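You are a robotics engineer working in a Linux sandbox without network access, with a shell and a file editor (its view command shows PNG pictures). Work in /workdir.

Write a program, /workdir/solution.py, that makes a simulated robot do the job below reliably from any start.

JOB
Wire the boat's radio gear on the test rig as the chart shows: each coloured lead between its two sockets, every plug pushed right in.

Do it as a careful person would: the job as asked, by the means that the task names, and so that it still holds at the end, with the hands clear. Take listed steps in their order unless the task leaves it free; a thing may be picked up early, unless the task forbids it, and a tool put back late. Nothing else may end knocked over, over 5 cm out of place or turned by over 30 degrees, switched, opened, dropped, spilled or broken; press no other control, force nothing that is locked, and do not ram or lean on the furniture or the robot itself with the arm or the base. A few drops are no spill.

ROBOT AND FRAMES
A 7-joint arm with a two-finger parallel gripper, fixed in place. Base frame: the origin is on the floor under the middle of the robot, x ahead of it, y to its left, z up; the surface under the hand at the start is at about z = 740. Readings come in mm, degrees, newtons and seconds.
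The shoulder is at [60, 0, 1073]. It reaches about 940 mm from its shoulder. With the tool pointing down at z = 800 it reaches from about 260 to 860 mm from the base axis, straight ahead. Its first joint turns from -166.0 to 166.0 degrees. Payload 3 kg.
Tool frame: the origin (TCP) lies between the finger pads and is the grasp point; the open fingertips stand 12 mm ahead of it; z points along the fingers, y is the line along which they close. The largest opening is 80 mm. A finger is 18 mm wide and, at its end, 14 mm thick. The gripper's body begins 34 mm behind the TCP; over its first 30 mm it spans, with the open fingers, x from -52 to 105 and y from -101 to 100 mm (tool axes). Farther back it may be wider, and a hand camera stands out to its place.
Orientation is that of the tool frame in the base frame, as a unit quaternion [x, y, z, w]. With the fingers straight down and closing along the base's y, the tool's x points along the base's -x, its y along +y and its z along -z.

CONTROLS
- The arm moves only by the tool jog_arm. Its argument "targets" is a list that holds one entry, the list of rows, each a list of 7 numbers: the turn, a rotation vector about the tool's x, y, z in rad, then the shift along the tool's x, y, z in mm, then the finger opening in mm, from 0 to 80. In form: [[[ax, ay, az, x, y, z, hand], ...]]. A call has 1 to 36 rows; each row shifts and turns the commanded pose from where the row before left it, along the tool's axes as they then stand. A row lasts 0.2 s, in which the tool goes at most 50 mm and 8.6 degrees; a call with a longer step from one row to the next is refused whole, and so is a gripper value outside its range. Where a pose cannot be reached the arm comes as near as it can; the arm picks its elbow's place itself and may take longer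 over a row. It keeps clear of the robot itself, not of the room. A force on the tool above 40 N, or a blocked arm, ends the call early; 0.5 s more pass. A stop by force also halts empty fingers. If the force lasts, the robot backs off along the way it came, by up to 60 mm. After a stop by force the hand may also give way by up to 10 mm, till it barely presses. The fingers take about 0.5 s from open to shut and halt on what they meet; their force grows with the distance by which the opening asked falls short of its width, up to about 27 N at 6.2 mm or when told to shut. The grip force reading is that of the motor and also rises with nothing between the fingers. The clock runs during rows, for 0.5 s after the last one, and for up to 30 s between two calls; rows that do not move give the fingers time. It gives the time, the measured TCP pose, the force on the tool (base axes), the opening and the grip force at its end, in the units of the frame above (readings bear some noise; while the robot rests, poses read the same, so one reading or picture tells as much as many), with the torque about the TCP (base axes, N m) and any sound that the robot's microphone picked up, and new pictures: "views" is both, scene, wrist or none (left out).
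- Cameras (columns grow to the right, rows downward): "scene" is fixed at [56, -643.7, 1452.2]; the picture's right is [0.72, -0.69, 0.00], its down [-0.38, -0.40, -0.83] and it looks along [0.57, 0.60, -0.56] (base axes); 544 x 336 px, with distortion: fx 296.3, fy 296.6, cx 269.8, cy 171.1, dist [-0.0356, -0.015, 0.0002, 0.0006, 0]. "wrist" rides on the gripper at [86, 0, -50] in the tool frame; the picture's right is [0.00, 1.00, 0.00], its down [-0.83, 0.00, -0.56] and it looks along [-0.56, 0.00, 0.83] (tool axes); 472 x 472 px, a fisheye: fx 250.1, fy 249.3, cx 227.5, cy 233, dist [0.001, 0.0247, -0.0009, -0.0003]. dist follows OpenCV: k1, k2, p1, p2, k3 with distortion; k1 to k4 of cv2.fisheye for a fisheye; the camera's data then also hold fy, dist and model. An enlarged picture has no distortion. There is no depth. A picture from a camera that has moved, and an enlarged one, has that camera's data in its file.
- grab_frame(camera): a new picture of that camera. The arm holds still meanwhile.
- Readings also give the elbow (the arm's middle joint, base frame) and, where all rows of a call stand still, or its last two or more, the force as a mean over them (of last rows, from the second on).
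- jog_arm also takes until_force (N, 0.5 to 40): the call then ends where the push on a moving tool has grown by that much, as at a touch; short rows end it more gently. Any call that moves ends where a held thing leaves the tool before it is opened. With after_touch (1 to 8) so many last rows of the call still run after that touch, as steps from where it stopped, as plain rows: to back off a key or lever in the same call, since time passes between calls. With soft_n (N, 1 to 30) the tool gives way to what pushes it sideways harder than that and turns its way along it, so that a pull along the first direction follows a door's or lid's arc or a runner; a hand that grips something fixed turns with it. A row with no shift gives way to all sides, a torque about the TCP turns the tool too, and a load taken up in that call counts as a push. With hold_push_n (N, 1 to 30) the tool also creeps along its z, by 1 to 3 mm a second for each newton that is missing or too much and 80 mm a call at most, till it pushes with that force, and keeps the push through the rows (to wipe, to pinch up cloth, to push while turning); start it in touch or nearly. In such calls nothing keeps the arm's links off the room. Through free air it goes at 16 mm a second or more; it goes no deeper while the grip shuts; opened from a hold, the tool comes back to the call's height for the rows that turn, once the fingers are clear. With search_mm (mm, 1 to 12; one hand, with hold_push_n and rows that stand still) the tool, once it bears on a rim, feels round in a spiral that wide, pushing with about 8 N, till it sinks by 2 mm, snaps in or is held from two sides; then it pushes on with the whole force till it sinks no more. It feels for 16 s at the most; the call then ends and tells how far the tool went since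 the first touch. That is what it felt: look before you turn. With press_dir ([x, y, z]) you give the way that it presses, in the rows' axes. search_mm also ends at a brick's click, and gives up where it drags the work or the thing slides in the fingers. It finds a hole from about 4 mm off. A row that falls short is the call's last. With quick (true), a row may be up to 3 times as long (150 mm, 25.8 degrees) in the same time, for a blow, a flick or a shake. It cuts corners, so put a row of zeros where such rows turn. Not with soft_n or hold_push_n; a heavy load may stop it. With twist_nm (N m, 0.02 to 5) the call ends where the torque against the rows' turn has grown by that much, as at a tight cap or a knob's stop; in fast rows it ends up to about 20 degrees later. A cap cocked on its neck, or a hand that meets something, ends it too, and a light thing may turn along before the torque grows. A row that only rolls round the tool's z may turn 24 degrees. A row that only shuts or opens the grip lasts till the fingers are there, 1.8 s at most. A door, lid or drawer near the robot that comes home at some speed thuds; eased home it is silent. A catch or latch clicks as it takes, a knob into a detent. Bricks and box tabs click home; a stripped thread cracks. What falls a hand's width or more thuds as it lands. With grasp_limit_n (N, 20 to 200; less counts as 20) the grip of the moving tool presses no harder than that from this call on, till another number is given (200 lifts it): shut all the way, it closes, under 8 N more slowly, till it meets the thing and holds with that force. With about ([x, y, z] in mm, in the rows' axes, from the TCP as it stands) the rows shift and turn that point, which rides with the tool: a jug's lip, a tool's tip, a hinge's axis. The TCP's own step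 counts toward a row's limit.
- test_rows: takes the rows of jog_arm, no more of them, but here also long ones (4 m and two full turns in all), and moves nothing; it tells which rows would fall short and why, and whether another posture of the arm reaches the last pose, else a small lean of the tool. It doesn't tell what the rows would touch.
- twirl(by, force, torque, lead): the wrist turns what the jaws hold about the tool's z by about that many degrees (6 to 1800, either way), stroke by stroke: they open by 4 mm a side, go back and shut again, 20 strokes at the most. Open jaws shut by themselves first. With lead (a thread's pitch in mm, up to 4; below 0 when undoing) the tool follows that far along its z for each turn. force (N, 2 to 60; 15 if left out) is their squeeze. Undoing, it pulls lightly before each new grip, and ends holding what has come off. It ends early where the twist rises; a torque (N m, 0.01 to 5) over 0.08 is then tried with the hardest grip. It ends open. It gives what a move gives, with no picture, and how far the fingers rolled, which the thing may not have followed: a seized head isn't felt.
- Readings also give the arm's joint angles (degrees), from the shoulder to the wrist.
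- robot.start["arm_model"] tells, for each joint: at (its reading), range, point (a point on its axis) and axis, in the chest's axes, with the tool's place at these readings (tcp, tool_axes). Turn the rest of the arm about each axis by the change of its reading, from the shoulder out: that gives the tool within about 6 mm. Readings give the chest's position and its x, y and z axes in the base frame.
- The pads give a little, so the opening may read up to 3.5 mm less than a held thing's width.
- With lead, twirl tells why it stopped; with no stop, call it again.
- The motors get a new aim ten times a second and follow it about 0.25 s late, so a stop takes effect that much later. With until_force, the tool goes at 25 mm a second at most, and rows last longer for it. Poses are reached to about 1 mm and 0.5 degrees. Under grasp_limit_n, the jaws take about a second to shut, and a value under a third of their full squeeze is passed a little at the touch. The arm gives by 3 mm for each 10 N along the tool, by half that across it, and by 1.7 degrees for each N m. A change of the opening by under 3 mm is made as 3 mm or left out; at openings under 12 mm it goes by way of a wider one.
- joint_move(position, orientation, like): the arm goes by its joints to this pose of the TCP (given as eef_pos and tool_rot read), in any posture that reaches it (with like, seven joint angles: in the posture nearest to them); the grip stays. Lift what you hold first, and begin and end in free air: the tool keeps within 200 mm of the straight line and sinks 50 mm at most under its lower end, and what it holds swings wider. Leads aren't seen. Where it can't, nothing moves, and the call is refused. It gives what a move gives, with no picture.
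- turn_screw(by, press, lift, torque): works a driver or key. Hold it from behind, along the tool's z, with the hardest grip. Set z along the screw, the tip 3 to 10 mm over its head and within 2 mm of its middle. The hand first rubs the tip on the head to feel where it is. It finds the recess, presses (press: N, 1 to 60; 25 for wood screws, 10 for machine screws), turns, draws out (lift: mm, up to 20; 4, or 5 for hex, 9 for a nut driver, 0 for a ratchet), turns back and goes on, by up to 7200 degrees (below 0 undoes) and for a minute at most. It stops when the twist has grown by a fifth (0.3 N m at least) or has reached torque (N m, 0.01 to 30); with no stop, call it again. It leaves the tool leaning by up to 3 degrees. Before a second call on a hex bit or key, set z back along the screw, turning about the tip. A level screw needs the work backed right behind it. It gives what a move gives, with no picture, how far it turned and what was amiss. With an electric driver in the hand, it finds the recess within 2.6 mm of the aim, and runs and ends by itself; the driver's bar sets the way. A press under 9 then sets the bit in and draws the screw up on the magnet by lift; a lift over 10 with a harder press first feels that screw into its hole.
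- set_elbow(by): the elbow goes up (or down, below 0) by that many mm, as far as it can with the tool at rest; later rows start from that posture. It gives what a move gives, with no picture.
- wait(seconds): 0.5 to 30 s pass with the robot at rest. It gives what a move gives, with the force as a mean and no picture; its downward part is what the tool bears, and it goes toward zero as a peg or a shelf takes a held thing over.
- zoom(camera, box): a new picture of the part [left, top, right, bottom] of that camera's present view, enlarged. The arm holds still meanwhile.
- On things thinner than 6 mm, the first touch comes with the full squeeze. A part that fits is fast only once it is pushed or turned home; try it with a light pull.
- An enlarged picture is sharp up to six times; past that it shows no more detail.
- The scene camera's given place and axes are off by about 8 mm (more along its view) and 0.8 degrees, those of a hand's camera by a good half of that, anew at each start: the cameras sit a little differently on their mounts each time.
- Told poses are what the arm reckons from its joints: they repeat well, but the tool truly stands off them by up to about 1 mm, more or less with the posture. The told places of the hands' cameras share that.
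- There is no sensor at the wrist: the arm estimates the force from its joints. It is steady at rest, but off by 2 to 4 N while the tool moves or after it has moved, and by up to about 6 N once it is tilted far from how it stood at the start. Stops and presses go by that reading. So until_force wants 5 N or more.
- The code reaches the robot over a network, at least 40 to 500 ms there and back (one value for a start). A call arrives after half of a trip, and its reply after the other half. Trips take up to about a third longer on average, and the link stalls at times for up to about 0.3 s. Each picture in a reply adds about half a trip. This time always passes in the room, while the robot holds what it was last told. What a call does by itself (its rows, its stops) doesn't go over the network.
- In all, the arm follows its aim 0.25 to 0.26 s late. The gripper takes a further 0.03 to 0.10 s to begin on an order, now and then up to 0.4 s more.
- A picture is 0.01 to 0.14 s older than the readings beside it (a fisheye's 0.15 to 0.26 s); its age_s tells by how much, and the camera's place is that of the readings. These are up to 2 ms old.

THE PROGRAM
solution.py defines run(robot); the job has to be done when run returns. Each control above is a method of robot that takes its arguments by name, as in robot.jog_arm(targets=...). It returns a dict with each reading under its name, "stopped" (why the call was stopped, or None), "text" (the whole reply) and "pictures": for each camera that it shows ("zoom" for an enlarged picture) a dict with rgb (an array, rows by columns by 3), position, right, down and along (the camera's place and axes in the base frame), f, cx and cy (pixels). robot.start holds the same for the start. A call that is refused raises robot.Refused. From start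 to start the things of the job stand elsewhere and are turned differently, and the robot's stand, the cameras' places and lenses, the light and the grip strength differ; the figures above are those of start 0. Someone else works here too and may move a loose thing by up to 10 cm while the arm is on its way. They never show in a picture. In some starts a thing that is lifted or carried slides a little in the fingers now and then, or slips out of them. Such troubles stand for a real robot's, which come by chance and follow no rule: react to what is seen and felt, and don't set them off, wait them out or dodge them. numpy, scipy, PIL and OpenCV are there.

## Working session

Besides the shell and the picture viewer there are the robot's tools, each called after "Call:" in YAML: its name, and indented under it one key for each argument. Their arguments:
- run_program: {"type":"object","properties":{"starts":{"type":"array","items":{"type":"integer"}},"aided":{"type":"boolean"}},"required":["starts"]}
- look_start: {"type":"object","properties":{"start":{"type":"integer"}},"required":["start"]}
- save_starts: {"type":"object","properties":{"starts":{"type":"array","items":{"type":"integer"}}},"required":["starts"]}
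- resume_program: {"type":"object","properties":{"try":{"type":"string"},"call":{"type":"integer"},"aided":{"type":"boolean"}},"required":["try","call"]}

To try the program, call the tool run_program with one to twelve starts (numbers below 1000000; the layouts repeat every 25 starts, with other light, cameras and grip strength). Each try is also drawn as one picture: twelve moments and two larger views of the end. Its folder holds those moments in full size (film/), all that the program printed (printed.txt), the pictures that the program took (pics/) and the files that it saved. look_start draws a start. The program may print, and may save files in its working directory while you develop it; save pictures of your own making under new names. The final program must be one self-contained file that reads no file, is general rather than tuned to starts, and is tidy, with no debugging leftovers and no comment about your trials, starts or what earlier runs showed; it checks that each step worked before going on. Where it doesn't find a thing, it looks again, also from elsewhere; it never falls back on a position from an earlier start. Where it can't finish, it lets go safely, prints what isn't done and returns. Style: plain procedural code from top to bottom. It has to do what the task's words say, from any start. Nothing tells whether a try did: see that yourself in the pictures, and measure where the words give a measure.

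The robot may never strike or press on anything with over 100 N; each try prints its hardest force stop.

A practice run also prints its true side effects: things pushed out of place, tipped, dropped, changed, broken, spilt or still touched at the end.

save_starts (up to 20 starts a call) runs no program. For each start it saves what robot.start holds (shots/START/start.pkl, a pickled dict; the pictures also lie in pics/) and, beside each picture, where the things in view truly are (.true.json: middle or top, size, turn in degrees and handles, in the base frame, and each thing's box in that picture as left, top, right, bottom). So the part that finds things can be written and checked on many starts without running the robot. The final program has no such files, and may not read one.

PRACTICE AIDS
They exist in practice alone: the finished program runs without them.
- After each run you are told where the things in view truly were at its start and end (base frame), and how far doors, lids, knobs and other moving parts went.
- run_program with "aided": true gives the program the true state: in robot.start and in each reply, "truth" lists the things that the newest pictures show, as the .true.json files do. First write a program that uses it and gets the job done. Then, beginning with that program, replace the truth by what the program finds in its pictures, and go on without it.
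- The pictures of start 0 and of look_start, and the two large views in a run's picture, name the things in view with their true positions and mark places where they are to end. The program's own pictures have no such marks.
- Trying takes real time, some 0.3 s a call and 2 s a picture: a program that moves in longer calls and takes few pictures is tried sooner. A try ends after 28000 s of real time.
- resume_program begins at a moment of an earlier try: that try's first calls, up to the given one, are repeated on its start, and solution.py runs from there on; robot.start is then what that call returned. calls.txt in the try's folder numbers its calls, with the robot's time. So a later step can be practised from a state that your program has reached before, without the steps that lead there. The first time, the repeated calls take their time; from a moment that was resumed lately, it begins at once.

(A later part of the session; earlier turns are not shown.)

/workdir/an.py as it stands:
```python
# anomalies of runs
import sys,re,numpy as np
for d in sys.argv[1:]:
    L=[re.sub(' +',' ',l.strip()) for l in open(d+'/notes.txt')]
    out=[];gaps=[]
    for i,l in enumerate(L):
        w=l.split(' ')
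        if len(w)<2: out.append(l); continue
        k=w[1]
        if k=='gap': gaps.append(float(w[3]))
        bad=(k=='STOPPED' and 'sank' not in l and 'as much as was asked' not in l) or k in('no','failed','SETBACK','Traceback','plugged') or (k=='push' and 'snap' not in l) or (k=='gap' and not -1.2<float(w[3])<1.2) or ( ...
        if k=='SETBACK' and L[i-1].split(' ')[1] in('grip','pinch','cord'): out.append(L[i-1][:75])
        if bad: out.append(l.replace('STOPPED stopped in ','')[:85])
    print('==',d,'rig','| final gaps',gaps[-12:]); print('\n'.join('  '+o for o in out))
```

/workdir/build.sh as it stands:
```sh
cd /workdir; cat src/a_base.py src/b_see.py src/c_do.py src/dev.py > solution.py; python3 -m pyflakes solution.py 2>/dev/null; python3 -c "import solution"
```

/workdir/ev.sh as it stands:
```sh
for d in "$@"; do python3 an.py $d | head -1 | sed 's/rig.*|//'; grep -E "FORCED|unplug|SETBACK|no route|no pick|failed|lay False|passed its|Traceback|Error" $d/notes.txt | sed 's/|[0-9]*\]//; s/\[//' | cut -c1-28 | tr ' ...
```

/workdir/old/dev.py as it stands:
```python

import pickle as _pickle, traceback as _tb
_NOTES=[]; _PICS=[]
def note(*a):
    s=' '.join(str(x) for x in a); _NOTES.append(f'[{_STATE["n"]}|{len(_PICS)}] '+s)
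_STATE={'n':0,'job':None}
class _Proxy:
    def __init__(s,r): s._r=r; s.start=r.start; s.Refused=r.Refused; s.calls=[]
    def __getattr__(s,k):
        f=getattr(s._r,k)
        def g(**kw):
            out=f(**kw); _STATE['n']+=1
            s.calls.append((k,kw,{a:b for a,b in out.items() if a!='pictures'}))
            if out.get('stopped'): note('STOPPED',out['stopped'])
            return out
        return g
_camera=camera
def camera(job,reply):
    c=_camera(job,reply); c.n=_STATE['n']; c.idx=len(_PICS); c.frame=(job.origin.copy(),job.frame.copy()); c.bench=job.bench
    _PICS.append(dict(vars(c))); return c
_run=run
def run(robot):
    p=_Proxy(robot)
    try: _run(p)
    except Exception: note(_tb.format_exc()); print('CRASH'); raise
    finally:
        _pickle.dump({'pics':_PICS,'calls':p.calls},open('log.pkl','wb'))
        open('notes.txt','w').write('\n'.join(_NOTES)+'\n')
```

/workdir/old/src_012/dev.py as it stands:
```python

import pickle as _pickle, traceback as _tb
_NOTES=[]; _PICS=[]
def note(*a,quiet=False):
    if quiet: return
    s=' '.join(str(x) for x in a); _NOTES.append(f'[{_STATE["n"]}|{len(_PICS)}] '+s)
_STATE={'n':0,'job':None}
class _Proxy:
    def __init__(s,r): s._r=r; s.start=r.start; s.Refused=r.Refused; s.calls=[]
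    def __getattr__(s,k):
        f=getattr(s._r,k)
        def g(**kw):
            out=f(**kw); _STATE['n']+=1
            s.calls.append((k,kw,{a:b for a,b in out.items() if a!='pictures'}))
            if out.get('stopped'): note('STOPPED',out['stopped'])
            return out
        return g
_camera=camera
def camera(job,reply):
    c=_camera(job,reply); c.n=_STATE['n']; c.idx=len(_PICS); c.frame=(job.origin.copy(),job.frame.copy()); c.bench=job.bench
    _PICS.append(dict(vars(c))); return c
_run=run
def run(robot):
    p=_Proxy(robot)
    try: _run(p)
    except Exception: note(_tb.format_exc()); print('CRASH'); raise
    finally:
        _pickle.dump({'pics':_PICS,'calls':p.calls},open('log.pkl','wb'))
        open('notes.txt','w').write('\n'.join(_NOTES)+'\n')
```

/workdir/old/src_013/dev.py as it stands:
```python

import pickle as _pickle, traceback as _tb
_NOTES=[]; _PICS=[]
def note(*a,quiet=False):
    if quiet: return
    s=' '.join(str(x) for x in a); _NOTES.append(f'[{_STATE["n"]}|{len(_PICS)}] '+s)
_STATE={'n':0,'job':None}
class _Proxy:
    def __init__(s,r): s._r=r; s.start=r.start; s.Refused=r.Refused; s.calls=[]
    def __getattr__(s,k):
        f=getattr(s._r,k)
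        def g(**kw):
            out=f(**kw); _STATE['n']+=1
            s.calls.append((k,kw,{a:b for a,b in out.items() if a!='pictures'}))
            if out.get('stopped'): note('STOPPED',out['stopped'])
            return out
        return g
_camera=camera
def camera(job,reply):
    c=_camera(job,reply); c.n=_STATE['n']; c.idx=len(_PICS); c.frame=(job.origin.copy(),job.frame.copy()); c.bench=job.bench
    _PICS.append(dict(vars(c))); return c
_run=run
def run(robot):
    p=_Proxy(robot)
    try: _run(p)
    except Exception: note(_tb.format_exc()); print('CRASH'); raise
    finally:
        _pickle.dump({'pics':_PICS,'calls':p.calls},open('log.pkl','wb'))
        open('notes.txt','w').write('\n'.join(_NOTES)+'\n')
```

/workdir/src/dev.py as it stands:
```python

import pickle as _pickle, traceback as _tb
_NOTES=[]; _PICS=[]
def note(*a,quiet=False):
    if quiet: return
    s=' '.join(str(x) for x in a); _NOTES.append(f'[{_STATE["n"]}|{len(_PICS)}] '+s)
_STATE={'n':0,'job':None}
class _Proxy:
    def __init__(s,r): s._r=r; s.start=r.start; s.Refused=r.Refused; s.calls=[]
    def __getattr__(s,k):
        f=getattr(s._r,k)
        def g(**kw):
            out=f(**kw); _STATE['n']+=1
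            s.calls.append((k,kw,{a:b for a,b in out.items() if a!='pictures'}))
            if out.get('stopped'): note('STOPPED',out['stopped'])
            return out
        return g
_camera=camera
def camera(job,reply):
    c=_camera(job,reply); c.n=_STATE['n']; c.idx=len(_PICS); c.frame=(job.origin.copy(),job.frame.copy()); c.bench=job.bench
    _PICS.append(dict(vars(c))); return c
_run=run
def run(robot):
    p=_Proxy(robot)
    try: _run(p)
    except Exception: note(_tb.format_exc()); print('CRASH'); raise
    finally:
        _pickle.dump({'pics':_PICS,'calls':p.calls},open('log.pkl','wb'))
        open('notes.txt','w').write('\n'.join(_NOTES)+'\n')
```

Call:
run_program:
  starts: [225,227,228,231,232,235,243,244,245,246,247,248]

```text
start 225: the program ran to its end; ended at 1231 s after 502 calls; force stops 1, the hardest at 40 N; side effects: none; picture: runs/031_start225/film.png
truly, at the start (base frame, mm): red lead middle [519.0, 374.0, 743.0]; red plug middle [590.0, 424.0, 747.0], turned -72.0 degrees; red plug middle [606.0, 374.0, 746.0], turned -72.0 degrees; yellow lead middle [591.0, 435.0, 743.0]; yellow plug middle [676.0, 459.0, 746.0], turned -92.0 degrees; yellow plug middle [674.0, 407.0, 746.0], turned -92.0 degrees; white lead middle [591.0, 78.0, 743.0]; white plug middle [659.0, 133.0, 746.0], turned -68.0 degrees; white plug middle [679.0, 85.0, 746.0], turned -68.0 degrees; orange lead middle [617.0, 207.0, 743.0]; orange plug middle [701.0, 232.0, 746.0], turned -91.0 degrees; orange plug middle [700.0, 180.0, 746.0], turned -91.0 degrees; blue lead middle [553.0, -159.0, 743.0]; blue plug middle [629.0, -117.0, 746.0], turned -78.0 degrees; blue plug middle [640.0, -168.0, 746.0], turned -78.0 degrees; green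 lead middle [546.0, -2.0, 743.0]
truly, at the end (base frame, mm): red lead middle [654.0, 348.0, 754.0]; red plug middle [731.0, 418.0, 764.0], turned -90.0 degrees; red plug middle [731.0, 278.0, 764.0], turned -90.0 degrees; yellow lead middle [652.0, 294.0, 752.0]; yellow plug middle [732.0, 346.0, 763.0], turned -90.0 degrees; yellow plug middle [732.0, 242.0, 763.0], turned -90.0 degrees; white lead middle [650.0, 158.0, 757.0]; white plug middle [732.0, 206.0, 763.0], turned -90.0 degrees; white plug middle [732.0, 108.0, 763.0], turned -90.0 degrees; orange lead middle [660.0, 61.0, 753.0]; orange plug middle [732.0, 144.0, 763.0], turned -90.0 degrees; orange plug middle [732.0, -22.0, 763.0], turned -90.0 degrees; blue lead middle [656.0, -3.0, 752.0]; blue plug middle [732.0, 72.0, 763.0], turned -90.0 degrees; green lead middle [659.0, -48.0, 752.0]; green plug middle [731.0, 36.0, 764.0], turned -90.0 degrees

start 227: the program ran to its end; ended at 1056 s after 385 calls; force stops 0; side effects: none; picture: runs/031_start227/film.png
truly, at the start (base frame, mm): red lead middle [348.0, 480.0, 743.0]; red plug middle [394.0, 554.0, 746.0], turned -49.0 degrees; red plug middle [429.0, 515.0, 746.0], turned -49.0 degrees; yellow lead middle [388.0, 637.0, 743.0]; white lead middle [500.0, 360.0, 744.0]; white plug middle [531.0, 442.0, 747.0], turned -37.0 degrees; white plug middle [572.0, 410.0, 746.0], turned -38.0 degrees; orange lead middle [511.0, 435.0, 743.0]; orange plug middle [541.0, 517.0, 746.0], turned -38.0 degrees; orange plug middle [582.0, 485.0, 746.0], turned -38.0 degrees; blue lead middle [733.0, 105.0, 743.0]; blue plug middle [781.0, 178.0, 746.0], turned -50.0 degrees; blue plug middle [814.0, 138.0, 746.0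], turned -50.0 degrees; green lead middle [625.0, 303.0, 743.0]; green plug middle [697.0, 352.0, 746.0], turned -73.0 degrees; green plug middle [713.0, 302.0, 746.0], turned -73.0 degrees
truly, at the end (base frame, mm): red lead middle [465.0, 531.0, 755.0]; red plug middle [469.0, 636.0, 764.0], turned -45.0 degrees; red plug middle [568.0, 537.0, 763.0], turned -45.0 degrees; yellow lead middle [501.0, 491.0, 753.0]; yellow plug middle [594.0, 512.0, 764.0], turned -45.0 degrees; white lead middle [597.0, 394.0, 752.0]; white plug middle [619.0, 486.0, 763.0], turned -45.0 degrees; white plug middle [688.0, 417.0, 763.0], turned -45.0 degrees; orange lead middle [670.0, 332.0, 756.0]; orange plug middle [663.0, 442.0, 764.0], turned -44.0 degrees; blue lead middle [713.0, 286.0, 752.0]; blue plug middle [714.0, 391.0, 764.0], turned -45.0 degrees; green lead middle [747.0, 256.0, 753.0]; green plug middle [739.0, 366.0, 764.0], turned -45.0 degrees; green plug middle [857.0, 249.0, 763.0], turned -45.0 degrees

start 228: the program ran to its end; ended at 1066 s after 424 calls; force stops 0; side effects: none; picture: runs/031_start228/film.png
truly, at the start (base frame, mm): red lead middle [231.0, 581.0, 743.0]; red plug middle [278.0, 654.0, 746.0], turned -50.0 degrees; red plug middle [312.0, 614.0, 746.0], turned -50.0 degrees; yellow lead middle [172.0, 701.0, 743.0]; yellow plug middle [195.0, 785.0, 746.0], turned -32.0 degrees; yellow plug middle [239.0, 757.0, 746.0], turned -32.0 degrees; white lead middle [412.0, 417.0, 743.0]; white plug middle [446.0, 497.0, 746.0], turned -40.0 degrees; white plug middle [486.0, 464.0, 746.0], turned -40.0 degrees; orange lead middle [340.0, 574.0, 743.0]; orange plug middle [390.0, 645.0, 746.0], turned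 -53.0 degrees; orange plug middle [422.0, 604.0, 746.0], turned -53.0 degrees; blue lead middle [599.0, 244.0, 743.0]; blue plug middle [641.0, 320.0, 746.0], turned -46.0 degrees; blue plug middle [677.0, 282.0, 746.0], turned -46.0 degrees; green lead middle [576.0, 366.0, 743.0]
truly, at the end (base frame, mm): red lead middle [324.0, 673.0, 752.0]; red plug middle [328.0, 778.0, 763.0], turned -45.0 degrees; red plug middle [427.0, 679.0, 763.0], turned -45.0 degrees; yellow lead middle [358.0, 633.0, 753.0]; yellow plug middle [379.0, 727.0, 763.0], turned -45.0 degrees; yellow plug middle [452.0, 653.0, 763.0], turned -45.0 degrees; white lead middle [455.0, 536.0, 752.0]; white plug middle [478.0, 628.0, 763.0], turned -45.0 degrees; white plug middle [547.0, 558.0, 763.0], turned -45.0 degrees; orange lead middle [528.0, 474.0, 756.0]; orange plug middle [522.0, 584.0, 763.0], turned -45.0 degrees; orange plug middle [639.0, 466.0, 763.0], turned -45.0 degrees; blue lead middle [572.0, 427.0, 753.0]; blue plug middle [573.0, 533.0, 763.0], turned -45.0 degrees; blue plug middle [677.0, 428.0, 764.0], turned -45.0 degrees; green lead middle [605.0, 397.0, 752.0]

start 231: the program ran to its end; ended at 1183 s after 452 calls; force stops 1, the hardest at 42 N; side effects: none; picture: runs/031_start231/film.png
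truly, at the start (base frame, mm): red lead middle [204.0, 690.0, 743.0]; red plug middle [279.0, 747.0, 746.0], turned -69.0 degrees; red plug middle [285.0, 688.0, 746.0], turned -66.0 degrees; yellow lead middle [172.0, 710.0, 745.0]; white lead middle [359.0, 482.0, 743.0]; white plug middle [388.0, 564.0, 747.0], turned -37.0 degrees; white plug middle [430.0, 534.0, 746.0], turned -36.0 degrees; orange lead middle [393.0, 556.0, 743.0]; orange plug middle [391.0, 644.0, 746.0], turned -16.0 degrees; orange plug middle [441.0, 629.0, 746.0], turned -17.0 degrees; blue lead middle [587.0, 246.0, 743.0]; blue plug middle [634.0, 319.0, 746.0], turned -50.0 degrees; blue plug middle [667.0, 280.0, 746.0], turned -50.0 degrees; green lead middle [476.0, 424.0, 743.0]; green plug middle [524.0, 497.0, 746.0], turned -50.0 degrees; green plug middle [557.0, 457.0, 746.0], turned -50.0 degrees
truly, at the end (base frame, mm): red lead middle [322.0, 674.0, 759.0]; red plug middle [328.0, 777.0, 764.0], turned -45.0 degrees; red plug middle [427.0, 679.0, 764.0], turned -45.0 degrees; yellow lead middle [359.0, 633.0, 753.0]; yellow plug middle [452.0, 653.0, 764.0], turned -45.0 degrees; white lead middle [456.0, 535.0, 753.0]; white plug middle [478.0, 628.0, 763.0], turned -45.0 degrees; white plug middle [547.0, 558.0, 764.0], turned -45.0 degrees; orange lead middle [528.0, 474.0, 755.0]; orange plug middle [522.0, 584.0, 763.0], turned -45.0 degrees; blue lead middle [572.0, 427.0, 752.0]; blue plug middle [572.0, 533.0, 764.0], turned -45.0 degrees; green lead middle [606.0, 396.0, 755.0]; green plug middle [598.0, 507.0, 764.0], turned -45.0 degrees; green plug middle [715.0, 390.0, 763.0], turned -45.0 degrees

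start 232: the program ran to its end; ended at 941 s after 385 calls; force stops 0; side effects: none; picture: runs/031_start232/film.png
truly, at the start (base frame, mm): red lead middle [576.0, 276.0, 743.0]; red plug middle [643.0, 332.0, 746.0], turned -67.0 degrees; red plug middle [663.0, 284.0, 746.0], turned -67.0 degrees; yellow lead middle [598.0, 435.0, 743.0]; yellow plug middle [683.0, 456.0, 746.0], turned -93.0 degrees; yellow plug middle [680.0, 404.0, 746.0], turned -93.0 degrees; white lead middle [615.0, 102.0, 743.0]; white plug middle [703.0, 103.0, 746.0], turned -107.0 degrees; white plug middle [687.0, 53.0, 746.0], turned -108.0 degrees; orange lead middle [607.0, 181.0, 743.0]; orange plug middle [684.0, 221.0, 746.0], turned -78.0 degrees; orange plug middle [694.0, 170.0, 746.0], turned -80.0 degrees; blue lead middle [535.0, -267.0, 743.0]; blue plug middle [591.0, -201.0, 746.0], turned -58.0 degrees; blue plug middle [619.0, -246.0, 746.0], turned -58.0 degrees; green lead middle [558.0, -135.0, 743.0]
truly, at the end (base frame, mm): red lead middle [655.0, 247.0, 752.0]; red plug middle [732.0, 318.0, 763.0], turned -90.0 degrees; red plug middle [732.0, 178.0, 763.0], turned -90.0 degrees; yellow lead middle [651.0, 194.0, 752.0]; yellow plug middle [732.0, 246.0, 763.0], turned -90.0 degrees; yellow plug middle [732.0, 142.0, 763.0], turned -90.0 degrees; white lead middle [651.0, 53.0, 753.0]; white plug middle [732.0, 106.0, 763.0], turned -90.0 degrees; white plug middle [732.0, 8.0, 763.0], turned -90.0 degrees; orange lead middle [659.0, -38.0, 752.0]; orange plug middle [732.0, 44.0, 763.0], turned -90.0 degrees; orange plug middle [732.0, -122.0, 763.0], turned -90.0 degrees; blue lead middle [656.0, -104.0, 754.0]; blue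 plug middle [732.0, -28.0, 763.0], turned -89.0 degrees; blue plug middle [732.0, -176.0, 763.0], turned -89.0 degrees; green lead middle [659.0, -148.0, 752.0]

start 235: the program ran to its end; ended at 1002 s after 410 calls; force stops 0; side effects: none; picture: runs/031_start235/film.png
truly, at the start (base frame, mm): red lead middle [533.0, 321.0, 743.0]; red plug middle [620.0, 323.0, 746.0], turned -106.0 degrees; red plug middle [606.0, 273.0, 747.0], turned -106.0 degrees; yellow lead middle [631.0, 365.0, 743.0]; yellow plug middle [704.0, 406.0, 746.0], turned -72.0 degrees; yellow plug middle [720.0, 356.0, 746.0], turned -72.0 degrees; white lead middle [560.0, 93.0, 743.0]; white plug middle [647.0, 100.0, 746.0], turned -103.0 degrees; white plug middle [636.0, 49.0, 746.0], turned -103.0 degrees; orange lead middle [602.0, 269.0, 743.0]; orange plug middle [689.0, 257.0, 746.0], turned -116.0 degrees; orange plug middle [666.0, 210.0, 746.0], turned -116.0 degrees; blue lead middle [586.0, -238.0, 743.0]; blue plug middle [669.0, -233.0, 746.0], turned -103.0 degrees; blue plug middle [666.0, -275.0, 746.0], turned -103.0 degrees; green lead middle [597.0, -153.0, 743.0]
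truly, at the end (base frame, mm): red lead middle [655.0, 248.0, 752.0]; red plug middle [732.0, 318.0, 763.0], turned -89.0 degrees; red plug middle [731.0, 178.0, 764.0], turned -89.0 degrees; yellow lead middle [651.0, 198.0, 753.0]; yellow plug middle [731.0, 246.0, 764.0], turned -90.0 degrees; yellow plug middle [732.0, 142.0, 763.0], turned -90.0 degrees; white lead middle [651.0, 56.0, 753.0]; white plug middle [731.0, 106.0, 764.0], turned -90.0 degrees; white plug middle [731.0, 8.0, 764.0], turned -90.0 degrees; orange lead middle [659.0, -38.0, 755.0]; orange plug middle [731.0, 44.0, 764.0], turned -90.0 degrees; orange plug middle [731.0, -122.0, 764.0], turned -90.0 degrees; blue lead middle [656.0, -103.0, 753.0]; blue plug middle [731.0, -29.0, 764.0], turned -89.0 degrees; blue plug middle [731.0, -176.0, 763.0], turned -90.0 degrees; green lead middle [659.0, -148.0, 751.0]

start 243: the program ran to its end; ended at 976 s after 404 calls; force stops 0; side effects: none; picture: runs/031_start243/film.png
truly, at the start (base frame, mm): red lead middle [565.0, 375.0, 743.0]; red plug middle [634.0, 427.0, 746.0], turned -69.0 degrees; red plug middle [653.0, 379.0, 746.0], turned -71.0 degrees; yellow lead middle [664.0, 478.0, 743.0]; yellow plug middle [731.0, 534.0, 746.0], turned -67.0 degrees; yellow plug middle [752.0, 486.0, 746.0], turned -67.0 degrees; white lead middle [581.0, 213.0, 743.0]; white plug middle [658.0, 256.0, 746.0], turned -78.0 degrees; white plug middle [669.0, 205.0, 746.0], turned -78.0 degrees; orange lead middle [602.0, 314.0, 743.0]; orange plug middle [686.0, 342.0, 746.0], turned -89.0 degrees; orange plug middle [685.0, 290.0, 746.0], turned -90.0 degrees; blue lead middle [540.0, -100.0, 743.0]; blue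 plug middle [627.0, -109.0, 746.0], turned -114.0 degrees; blue plug middle [606.0, -157.0, 746.0], turned -114.0 degrees; green lead middle [479.0, 89.0, 743.0]
truly, at the end (base frame, mm): red lead middle [654.0, 347.0, 754.0]; red plug middle [732.0, 418.0, 763.0], turned -90.0 degrees; red plug middle [731.0, 278.0, 764.0], turned -90.0 degrees; yellow lead middle [651.0, 294.0, 760.0]; yellow plug middle [732.0, 346.0, 763.0], turned -90.0 degrees; yellow plug middle [732.0, 242.0, 764.0], turned -90.0 degrees; white lead middle [650.0, 156.0, 754.0]; white plug middle [732.0, 206.0, 763.0], turned -90.0 degrees; white plug middle [732.0, 108.0, 763.0], turned -90.0 degrees; orange lead middle [659.0, 62.0, 754.0]; orange plug middle [732.0, 144.0, 763.0], turned -90.0 degrees; orange plug middle [732.0, -22.0, 763.0], turned -90.0 degrees; blue lead middle [657.0, -2.0, 752.0]; blue plug middle [732.0, 72.0, 763.0], turned -90.0 degrees; blue plug middle [732.0, -76.0, 763.0], turned -90.0 degrees; green lead middle [658.0, -48.0, 753.0]

start 244: the program ran to its end; ended at 1093 s after 422 calls; force stops 0; side effects: none; picture: runs/031_start244/film.png
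truly, at the start (base frame, mm): red lead middle [685.0, -153.0, 743.0]; red plug middle [750.0, -213.0, 746.0], turned -150.0 degrees; red plug middle [705.0, -239.0, 746.0], turned -150.0 degrees; yellow lead middle [813.0, -197.0, 743.0]; yellow plug middle [900.0, -191.0, 746.0], turned -103.0 degrees; yellow plug middle [888.0, -241.0, 746.0], turned -103.0 degrees; white lead middle [539.0, -373.0, 743.0]; white plug middle [616.0, -415.0, 746.0], turned -135.0 degrees; white plug middle [579.0, -451.0, 746.0], turned -135.0 degrees; orange lead middle [578.0, -272.0, 743.0]; orange plug middle [652.0, -320.0, 746.0], turned -141.0 degrees; orange plug middle [611.0, -353.0, 746.0], turned -141.0 degrees; blue lead middle [345.0, -607.0, 743.0]; blue plug middle [422.0, -648.0, 746.0], turned -135.0 degrees; blue plug middle [385.0, -685.0, 746.0], turned -135.0 degrees; green lead middle [436.0, -369.0, 743.0]
truly, at the end (base frame, mm): red lead middle [709.0, -287.0, 755.0]; red plug middle [813.0, -292.0, 764.0], turned -135.0 degrees; red plug middle [714.0, -391.0, 763.0], turned -135.0 degrees; yellow lead middle [667.0, -325.0, 752.0]; yellow plug middle [762.0, -343.0, 764.0], turned -135.0 degrees; yellow plug middle [689.0, -417.0, 763.0], turned -135.0 degrees; white lead middle [570.0, -421.0, 752.0]; white plug middle [663.0, -442.0, 763.0], turned -135.0 degrees; white plug middle [594.0, -512.0, 763.0], turned -135.0 degrees; orange lead middle [510.0, -493.0, 752.0]; orange plug middle [619.0, -486.0, 763.0], turned -135.0 degrees; orange plug middle [501.0, -604.0, 764.0], turned -134.0 degrees; blue lead middle [462.0, -538.0, 754.0]; blue plug middle [568.0, -537.0, 764.0], turned -135.0 degrees; blue plug middle [464.0, -642.0, 763.0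], turned -135.0 degrees; green lead middle [433.0, -569.0, 752.0]

start 245: the program ran to its end; ended at 1104 s after 429 calls; force stops 0; side effects: none; picture: runs/031_start245/film.png
truly, at the start (base frame, mm): red lead middle [303.0, 491.0, 743.0]; red plug middle [364.0, 553.0, 746.0], turned -62.0 degrees; red plug middle [389.0, 507.0, 746.0], turned -62.0 degrees; yellow lead middle [372.0, 640.0, 743.0]; yellow plug middle [367.0, 727.0, 746.0], turned -14.0 degrees; yellow plug middle [417.0, 715.0, 746.0], turned -14.0 degrees; white lead middle [501.0, 389.0, 743.0]; white plug middle [531.0, 471.0, 746.0], turned -37.0 degrees; white plug middle [572.0, 440.0, 746.0], turned -37.0 degrees; orange lead middle [411.0, 526.0, 743.0]; orange plug middle [474.0, 587.0, 746.0], turned -63.0 degrees; orange plug middle [497.0, 541.0, 746.0], turned -63.0 degrees; blue lead middle [754.0, 110.0, 743.0]; blue plug middle [798.0, 186.0, 746.0], turned -48.0 degrees; blue plug middle [833.0, 147.0, 746.0], turned -47.0 degrees; green lead middle [543.0, 304.0, 743.0]
truly, at the end (base frame, mm): red lead middle [464.0, 533.0, 753.0]; red plug middle [469.0, 636.0, 763.0], turned -45.0 degrees; red plug middle [568.0, 537.0, 764.0], turned -45.0 degrees; yellow lead middle [502.0, 490.0, 752.0]; yellow plug middle [594.0, 512.0, 763.0], turned -45.0 degrees; white lead middle [598.0, 392.0, 757.0]; white plug middle [619.0, 486.0, 764.0], turned -45.0 degrees; white plug middle [688.0, 417.0, 764.0], turned -45.0 degrees; orange lead middle [669.0, 332.0, 759.0]; orange plug middle [663.0, 442.0, 764.0], turned -45.0 degrees; orange plug middle [780.0, 325.0, 763.0], turned -45.0 degrees; blue lead middle [713.0, 285.0, 757.0];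 blue plug middle [714.0, 392.0, 763.0], turned -45.0 degrees; blue plug middle [818.0, 287.0, 763.0], turned -45.0 degrees; green lead middle [746.0, 256.0, 755.0]; green plug middle [739.0, 366.0, 763.0], turned -45.0 degrees

start 246: the program ran to its end; ended at 1011 s after 403 calls; force stops 0; side effects: none; picture: runs/031_start246/film.png
truly, at the start (base frame, mm): red lead middle [547.0, 143.0, 743.0]; red plug middle [629.0, 173.0, 746.0], turned -87.0 degrees; red plug middle [631.0, 121.0, 746.0], turned -87.0 degrees; yellow lead middle [690.0, 250.0, 743.0]; yellow plug middle [775.0, 268.0, 746.0], turned -95.0 degrees; yellow plug middle [770.0, 216.0, 746.0], turned -95.0 degrees; white lead middle [560.0, -89.0, 744.0]; white plug middle [647.0, -79.0, 747.0], turned -100.0 degrees; white plug middle [637.0, -130.0, 746.0], turned -99.0 degrees; orange lead middle [630.0, -69.0, 743.0]; orange plug middle [713.0, -40.0, 746.0], turned -88.0 degrees; orange plug middle [715.0, -92.0, 746.0], turned -88.0 degrees; blue lead middle [619.0, -364.0, 743.0]; blue plug middle [703.0, -340.0, 746.0], turned -91.0 degrees; blue plug middle [702.0, -392.0, 746.0], turned -91.0 degrees; green lead middle [585.0, -216.0, 743.0]
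truly, at the end (base frame, mm): red lead middle [654.0, 97.0, 753.0]; red plug middle [731.0, 168.0, 764.0], turned -89.0 degrees; red plug middle [732.0, 28.0, 763.0], turned -90.0 degrees; yellow lead middle [651.0, 44.0, 753.0]; yellow plug middle [732.0, -8.0, 763.0], turned -91.0 degrees; white lead middle [651.0, -94.0, 752.0]; white plug middle [732.0, -44.0, 763.0], turned -89.0 degrees; white plug middle [731.0, -142.0, 764.0], turned -90.0 degrees; orange lead middle [659.0, -188.0, 753.0]; orange plug middle [732.0, -106.0, 763.0], turned -90.0 degrees; orange plug middle [732.0, -272.0, 763.0], turned -90.0 degrees; blue lead middle [657.0, -251.0, 751.0]; blue plug middle [732.0, -178.0, 763.0], turned -90.0 degrees; blue plug middle [732.0, -326.0, 763.0], turned -90.0 degrees; green lead middle [659.0, -299.0, 754.0]; green plug middle [731.0, -214.0, 764.0], turned -89.0 degrees

start 247: the program ran to its end; ended at 988 s after 425 calls; force stops 0; side effects: none; picture: runs/031_start247/film.png
truly, at the start (base frame, mm): red lead middle [536.0, 367.0, 743.0]; red plug middle [623.0, 377.0, 746.0], turned -100.0 degrees; red plug middle [613.0, 326.0, 746.0], turned -100.0 degrees; yellow lead middle [613.0, 512.0, 743.0]; yellow plug middle [701.0, 509.0, 746.0], turned -109.0 degrees; yellow plug middle [684.0, 460.0, 746.0], turned -109.0 degrees; white lead middle [600.0, 53.0, 744.0]; white plug middle [672.0, 97.0, 746.0], turned -71.0 degrees; white plug middle [689.0, 48.0, 746.0], turned -71.0 degrees; orange lead middle [611.0, 178.0, 743.0]; orange plug middle [696.0, 196.0, 746.0], turned -96.0 degrees; orange plug middle [691.0, 144.0, 746.0], turned -96.0 degrees; blue lead middle [559.0, -207.0, 743.0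]; blue plug middle [628.0, -154.0, 746.0], turned -70.0 degrees; blue plug middle [646.0, -203.0, 746.0], turned -69.0 degrees; green lead middle [542.0, -51.0, 743.0]
truly, at the end (base frame, mm): red lead middle [655.0, 298.0, 753.0]; red plug middle [732.0, 368.0, 764.0], turned -90.0 degrees; red plug middle [732.0, 228.0, 764.0], turned -90.0 degrees; yellow lead middle [651.0, 243.0, 753.0]; yellow plug middle [732.0, 296.0, 764.0], turned -90.0 degrees; yellow plug middle [732.0, 192.0, 763.0], turned -90.0 degrees; white lead middle [650.0, 110.0, 754.0]; white plug middle [731.0, 156.0, 764.0], turned -90.0 degrees; white plug middle [731.0, 58.0, 764.0], turned -90.0 degrees; orange lead middle [658.0, 13.0, 759.0]; orange plug middle [732.0, 94.0, 763.0], turned -90.0 degrees; orange plug middle [731.0, -72.0, 764.0], turned -90.0 degrees; blue lead middle [655.0, -53.0, 759.0]; blue plug middle [732.0, 22.0, 764.0], turned -90.0 degrees; blue plug middle [731.0, -126.0, 764.0], turned -90.0 degrees; green lead middle [658.0, -98.0, 755.0]

start 248: the program ran to its end; ended at 1151 s after 461 calls; force stops 0; side effects: none; picture: runs/031_start248/film.png
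truly, at the start (base frame, mm): red lead middle [287.0, 514.0, 744.0]; red plug middle [292.0, 602.0, 746.0], turned -20.0 degrees; red plug middle [341.0, 584.0, 747.0], turned -20.0 degrees; yellow lead middle [192.0, 673.0, 743.0]; yellow plug middle [237.0, 748.0, 746.0], turned -48.0 degrees; yellow plug middle [272.0, 710.0, 746.0], turned -48.0 degrees; white lead middle [430.0, 417.0, 743.0]; white plug middle [470.0, 464.0, 746.0], turned -26.0 degrees; white plug middle [517.0, 441.0, 746.0], turned -26.0 degrees; orange lead middle [337.0, 579.0, 744.0]; orange plug middle [376.0, 662.0, 746.0], turned -51.0 degrees; orange plug middle [409.0, 621.0, 746.0], turned -51.0 degrees; blue lead middle [538.0, 263.0, 743.0]; blue plug middle [599.0, 325.0, 746.0], turned -62.0 degrees; blue plug middle [624.0, 279.0, 746.0], turned -62.0 degrees; green lead middle [411.0, 313.0, 743.0]
truly, at the end (base frame, mm): red lead middle [358.0, 638.0, 756.0]; red plug middle [363.0, 742.0, 763.0], turned -45.0 degrees; red plug middle [462.0, 643.0, 764.0], turned -45.0 degrees; yellow lead middle [394.0, 597.0, 754.0]; yellow plug middle [414.0, 691.0, 764.0], turned -45.0 degrees; yellow plug middle [487.0, 618.0, 763.0], turned -45.0 degrees; white lead middle [481.0, 525.0, 753.0]; white plug middle [513.0, 592.0, 764.0], turned -45.0 degrees; white plug middle [582.0, 523.0, 763.0], turned -45.0 degrees; orange lead middle [566.0, 436.0, 756.0]; orange plug middle [557.0, 548.0, 764.0], turned -45.0 degrees; orange plug middle [674.0, 431.0, 763.0], turned -45.0 degrees; blue lead middle [607.0, 392.0, 752.0]; blue plug middle [608.0, 497.0, 763.0], turned -45.0 degrees; blue plug middle [712.0, 393.0, 763.0], turned -45.0 degrees; green lead middle [641.0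, 361.0, 754.0]
```

```bash
cd /workdir; ls runs/031_start225 ; ls runs/031_start225/pics | tail -4; ls runs/031_start225/pics | wc -l; ls runs/031_start225/film; cat runs/031_*/printed.txt | wc -c; grep -iE "stop|force" runs/031_start225/calls.txt runs/031_start231/calls.txt | head; head -3 runs/031_start225/calls.txt
```

```text
calls.txt
film
film.png
pics
printed.txt
solution.py
556_zoom.json
556_zoom.png
558_zoom.json
558_zoom.png
392
00_0s.png
01_37s.png
02_79s.png
03_128s.png
04_183s.png
05_268s.png
06_430s.png
07_599s.png
08_787s.png
09_922s.png
10_1081s.png
11_1231s.png
0
1 2.2 s jog_arm
2 2.3 s zoom
3 2.5 s zoom
```

```bash
cd /workdir; cat > fin.py <<'E'
import sys,glob,cv2,json,numpy as np,os
rows=[]
for d in sys.argv[1:]:
    fs=sorted(glob.glob(d+'/pics/*_zoom.png'),key=lambda f:int(os.path.basename(f).split('_')[0]))[-12:]
    ims=[cv2.imread(f)[::-1,::-1] for f in fs]
    ims=[cv2.resize(np.ascontiguousarray(im[int(.12*len(im)):int(.82*len(im)),int(.15*len(im)):int(.85*len(im))]),(125,125),interpolation=cv2.INTER_AREA) for im in ims]
    r=np.hstack(ims); cv2.putText(r,d.split('start')[1],(2,14),0,.5,(0,255,255),2); rows.append(r)
cv2.imwrite('v/a.png',np.vstack(rows))
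E
python3 fin.py runs/031_*
```

```text
(no output)
```

View /workdir/v/a.png

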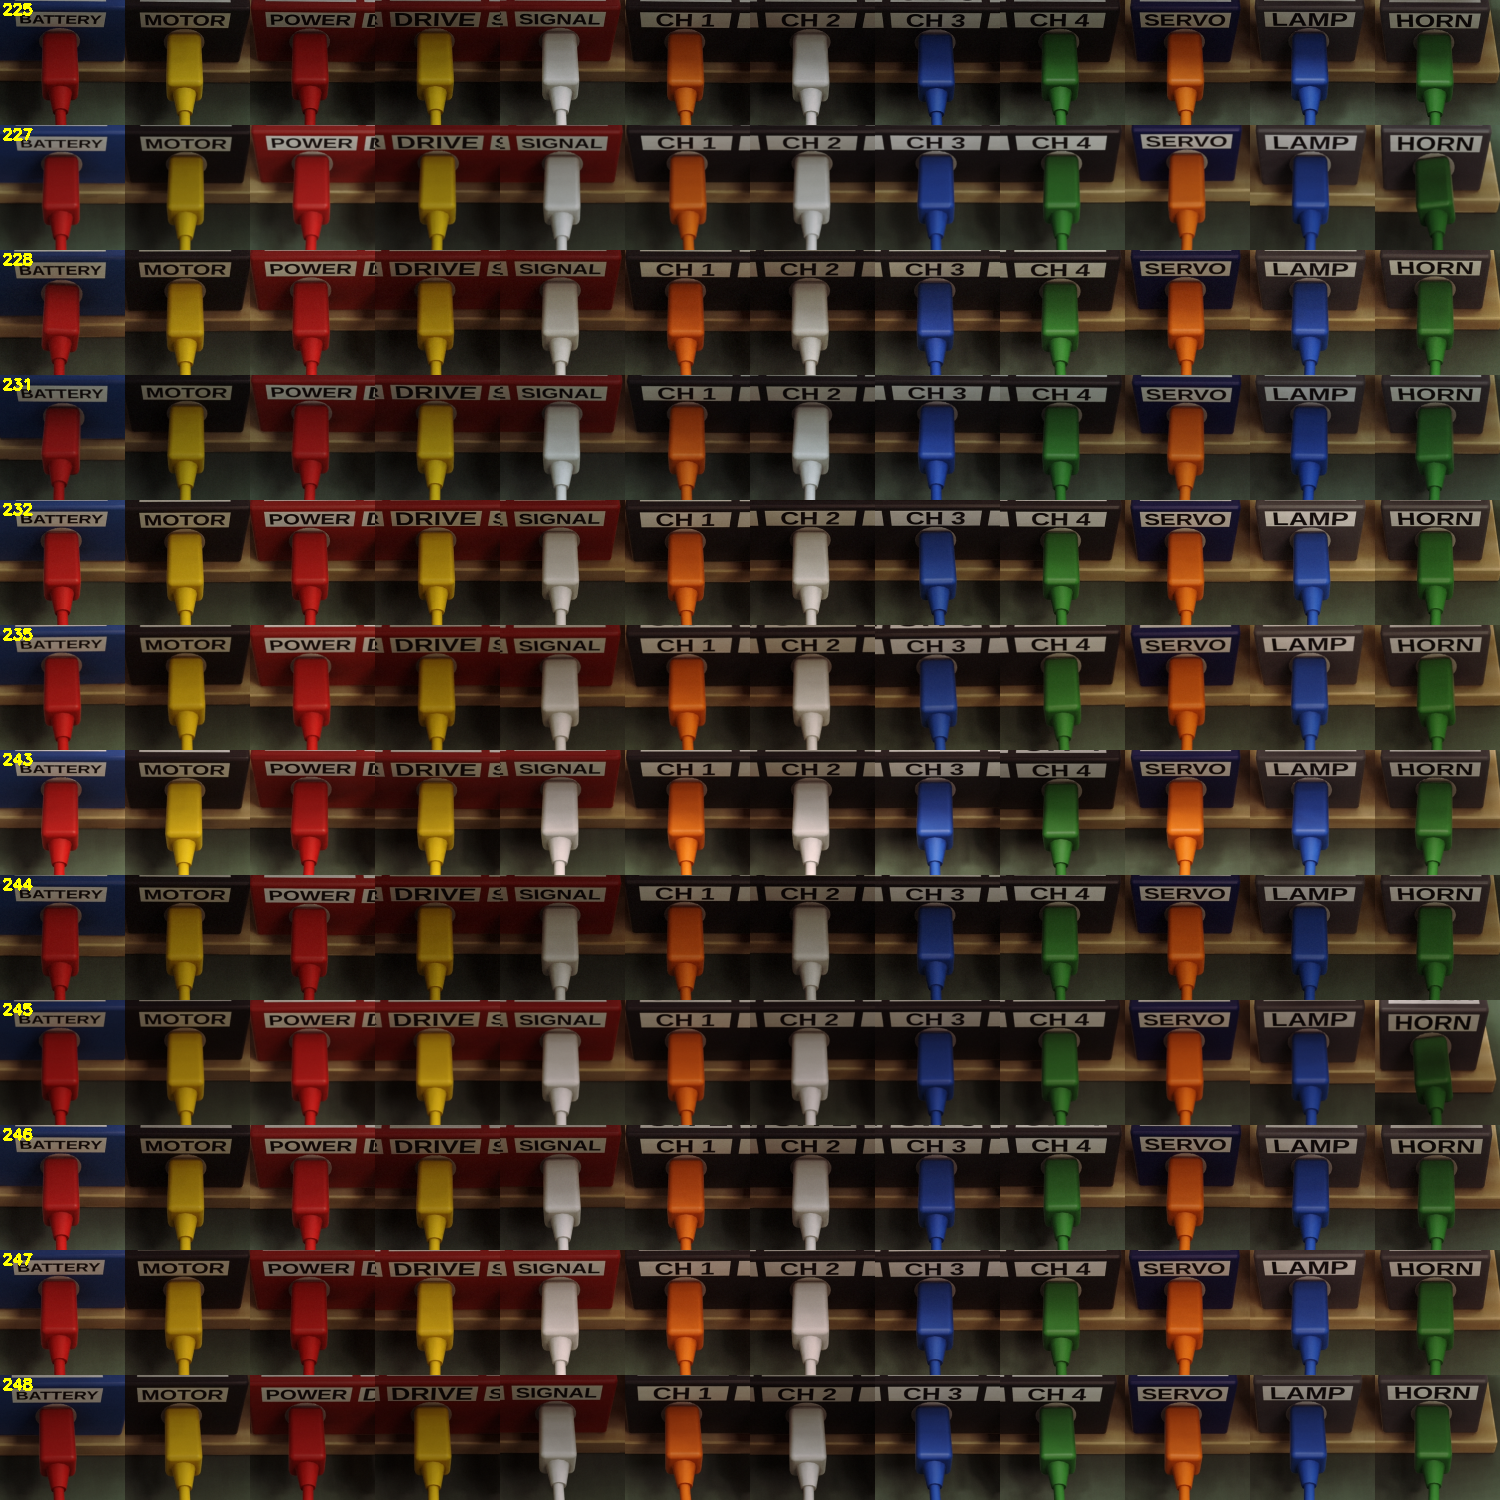

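```bash
cd /workdir; sh build.sh; python3 -c "import solution"
```

```text
(no output)
```

Call:
run_program:
  starts: [225,231]

```text
start 225: the program ran to its end; ended at 1146 s after 471 calls; force stops 0; side effects: none; picture: runs/032_start225/film.png
truly, at the start (base frame, mm): red lead middle [519.0, 374.0, 743.0]; red plug middle [590.0, 424.0, 747.0], turned -72.0 degrees; red plug middle [606.0, 374.0, 746.0], turned -72.0 degrees; yellow lead middle [591.0, 435.0, 743.0]; yellow plug middle [676.0, 459.0, 746.0], turned -92.0 degrees; yellow plug middle [674.0, 407.0, 746.0], turned -92.0 degrees; white lead middle [591.0, 78.0, 743.0]; white plug middle [659.0, 133.0, 746.0], turned -68.0 degrees; white plug middle [679.0, 85.0, 746.0], turned -68.0 degrees; orange lead middle [617.0, 207.0, 743.0]; orange plug middle [701.0, 232.0, 746.0], turned -91.0 degrees; orange plug middle [700.0, 180.0, 746.0], turned -91.0 degrees; blue lead middle [553.0, -159.0, 743.0]; blue plug middle [629.0, -117.0, 746.0], turned -78.0 degrees; blue plug middle [640.0, -168.0, 746.0], turned -78.0 degrees; green lead middle [546.0, -2.0, 743.0]
truly, at the end (base frame, mm): red lead middle [655.0, 348.0, 752.0]; red plug middle [732.0, 418.0, 763.0], turned -90.0 degrees; red plug middle [732.0, 278.0, 763.0], turned -90.0 degrees; yellow lead middle [651.0, 294.0, 755.0]; yellow plug middle [732.0, 346.0, 763.0], turned -90.0 degrees; yellow plug middle [731.0, 242.0, 763.0], turned -90.0 degrees; white lead middle [651.0, 158.0, 752.0]; white plug middle [732.0, 206.0, 763.0], turned -90.0 degrees; white plug middle [732.0, 108.0, 763.0], turned -90.0 degrees; orange lead middle [659.0, 61.0, 754.0]; orange plug middle [732.0, 144.0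, 764.0], turned -90.0 degrees; orange plug middle [732.0, -22.0, 764.0], turned -91.0 degrees; blue lead middle [656.0, -3.0, 753.0]; blue plug middle [732.0, 72.0, 764.0], turned -90.0 degrees; green lead middle [659.0, -48.0, 753.0]; green plug middle [731.0, 36.0, 764.0], turned -90.0 degrees
setbacks 0 moves 10

start 231: the program ran to its end; ended at 1444 s after 538 calls; force stops 0; side effects: none; picture: runs/032_start231/film.png
truly, at the start (base frame, mm): red lead middle [204.0, 690.0, 743.0]; red plug middle [279.0, 747.0, 746.0], turned -69.0 degrees; red plug middle [285.0, 688.0, 746.0], turned -66.0 degrees; yellow lead middle [172.0, 710.0, 745.0]; white lead middle [359.0, 482.0, 743.0]; white plug middle [388.0, 564.0, 747.0], turned -37.0 degrees; white plug middle [430.0, 534.0, 746.0], turned -36.0 degrees; orange lead middle [393.0, 556.0, 743.0]; orange plug middle [391.0, 644.0, 746.0], turned -16.0 degrees; orange plug middle [441.0, 629.0, 746.0], turned -17.0 degrees; blue lead middle [587.0, 246.0, 743.0]; blue plug middle [634.0, 319.0, 746.0], turned -50.0 degrees; blue plug middle [667.0, 280.0, 746.0], turned -50.0 degrees; green lead middle [476.0, 424.0, 743.0]; green plug middle [524.0, 497.0, 746.0], turned -50.0 degrees; green plug middle [557.0, 457.0, 746.0], turned -50.0 degrees
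truly, at the end (base frame, mm): red lead middle [323.0, 677.0, 754.0]; red plug middle [328.0, 778.0, 763.0], turned -45.0 degrees; red plug middle [427.0, 679.0, 764.0], turned -45.0 degrees; yellow lead middle [365.0, 635.0, 770.0]; yellow plug middle [452.0, 653.0, 763.0], turned 135.0 degrees; white lead middle [455.0, 535.0, 754.0]; white plug middle [478.0, 627.0, 763.0], turned -45.0 degrees; white plug middle [547.0, 558.0, 763.0], turned -45.0 degrees; orange lead middle [528.0, 474.0, 756.0]; orange plug middle [522.0, 584.0, 763.0], turned -45.0 degrees; blue lead middle [572.0, 427.0, 752.0]; blue plug middle [572.0, 533.0, 763.0], turned -45.0 degrees; green lead middle [606.0, 396.0, 755.0]; green plug middle [598.0, 507.0, 764.0], turned -45.0 degrees; green plug middle [715.0, 390.0, 764.0], turned -45.0 degrees
setbacks 1 moves 12
```

```bash
cd /workdir; sh ev.sh runs/032_* | cut -c1-200; grep -E "yellow|gap [13] " runs/032_start231/notes.txt | grep -v cross | cut -c1-170 | tail -24; tail -60 runs/032_start231/notes.txt | grep -E "SCENE|grip|push|lay" | cut -c1-160; python3 - <<'E'
import cv2,glob,os,numpy as np
d='/workdir/runs/032_start231'
fs=sorted(glob.glob(d+'/pics/*_zoom.png'),key=lambda f:int(os.path.basename(f).split('_')[0]))[-12:]
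w=sorted(glob.glob(d+'/pics/*_wrist.png'),key=lambda f:int(os.path.basename(f).split('_')[0]))[-4:]
ims=[cv2.resize(np.ascontiguousarray(cv2.imread(f)[::-1,::-1]),(380,380)) for f in (fs[1],fs[3],w[1],w[2])]
cv2.imwrite('/workdir/v/a.png',np.hstack(ims))
E
```

```text
== runs/032_start225  final gaps [0.9, 0.7, 0.3, 0.3, -0.5, 0.2, -1.1, 0.3, -0.1, 0.1, 0.4, 0.0]

== runs/032_start231  final gaps [0.7, 0.5, 0.1, 0.6, 1.0, 0.8, 0.7, 0.6, 0.8, 0.7, 0.6, 0.6]
473 lay False 0.9 [-377. -15;475 S-yellow;
[294|120] cord yellow 2 [-211.   32.  742.] 123 1.0 2.0 4.0
[383|152] cord yellow 2 [-372. -236.  742.] -68 0.51 0.5 5.0
[408|162] cord yellow 2 [-331. -108.  742.] -5 1.0 -0.5 6.0
[464|186] cord yellow 2 [-122. -149.  742.] 47 0.95 -1.5 1.0
[475|186] SETBACK yellow
[483|192] close yellow 2 [ 0.8 -0.   0.6] [ 2. -1.  1.] 3 [0.77, 0.77, 0.5]
[492|193] gap 1 0.3 [-0.7  0.3  0. ] 0.77
[500|199] close yellow 2 [ 0.7 -3.3  0.1] [-84.  -1.   1.] -83 [0.77, 0.77, 0.74]
[509|200] gap 3 0.4 [-0.1  0.1 -0. ] 0.79
[517|206] gap 1 0.5 [-0.1  0.4  0. ] 0.78
[521|208] gap 3 0.6 [-0.3  0.2 -0. ] 0.79
[391|152] lay True 2.9 [-373.  -60.  757.] -90
[404|160] SCENE [4, 5, 6, 7, 8, 9, 10, 11] r79(-269,-3,34|0.77)(-245,-82,29|0.68) y56(-279,-36,-10|0.74)(-220,-90,16|0.72)
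[413|162] lay True 2.7 [-363. -180.  757.] -90
[425|170] SCENE [4, 5, 6, 7, 8, 9, 10, 11] r27(-197,-170,-4|0.76)(-294,-211,11|0.48) y79(-229,-178,-35|0.78)(-267,-223,0|0.80)
[432|172] grip True [0.2 0.  0.2] 12.1 39.0 stretch 479 [ -3. -11.   0.]
[434|172] push [ 4.6  0.6 -0.1]  12.1 [2.7, 2.8, 0.5]  stretch 701
[435|172] push [ 0.6  0.8 -0.2] snap 12.1 None  stretch 701
[443|177] SCENE [0, 4, 5, 6, 7, 8, 9, 10, 11] r71(-222,-135,-91|0.70) y79(-208,-179,-132|0.69)(-242,-204,-88|0.72)
[450|179] grip True [ 0.4  0.2 -0.4] 12.0 39.0 stretch 519 [-91. -11.   0.]
[452|179] push [-0.9  0.8 -1.1] snap 12.0 [5.2, 5.3, 0.7]  it sank and bears again, or is held from t stretch 657
[460|184] SCENE [0, 2, 4, 5, 6, 7, 8, 9, 10, 11] y79(-182,-168,-165|0.61)(-207,-188,-149|0.69)
[473|186] lay False 0.9 [-377. -150.  757.] -90
[479|190] SCENE [0, 2, 4, 5, 6, 7, 8, 9, 10, 11] y61(-257,-116,3|0.72)(-228,-187,37|0.72)
[486|192] grip False [ 0.1  0.4 -0.1] 12.3 39.0 stretch 446 [  2. -11.   0.]
[488|192] push [ 0.4  0.9 -1. ] snap 12.2 [5.2, 4.9, 0.4]  it sank and bears again, or is held from t stretch 680
[496|197] SCENE [0, 1, 2, 4, 5, 6, 7, 8, 9, 10, 11] y71(-204,-188,-83|0.71)
[503|199] grip False [ 0.2 -0.8 -0.1] 12.2 39.0 stretch 507 [-84. -11.   0.]
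[505|199] push [ 1.2  0.6 -0.2] snap 12.2 [5.0, 4.8, 0.4]  it sank and bears again, or is held from t stretch 648
[513|204] SCENE [0, 1, 2, 3, 4, 5, 6, 7, 8, 9, 10, 11] 
```

View /workdir/v/a.png

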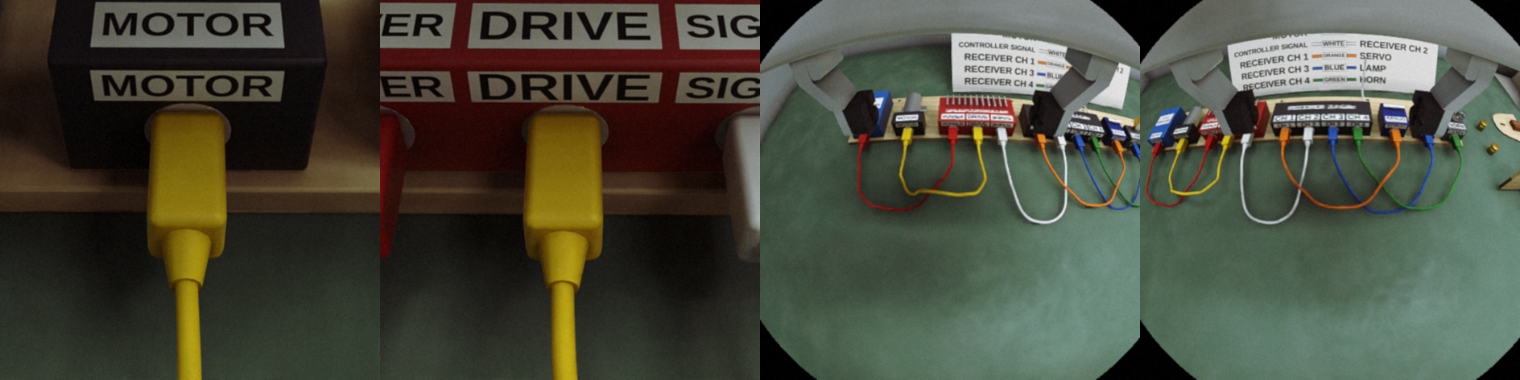

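```bash
cd /workdir; cp old/final_a.py solution.py; md5sum solution.py
```

```text
c7a7412525718e26cef607ea744478f6  solution.py
```

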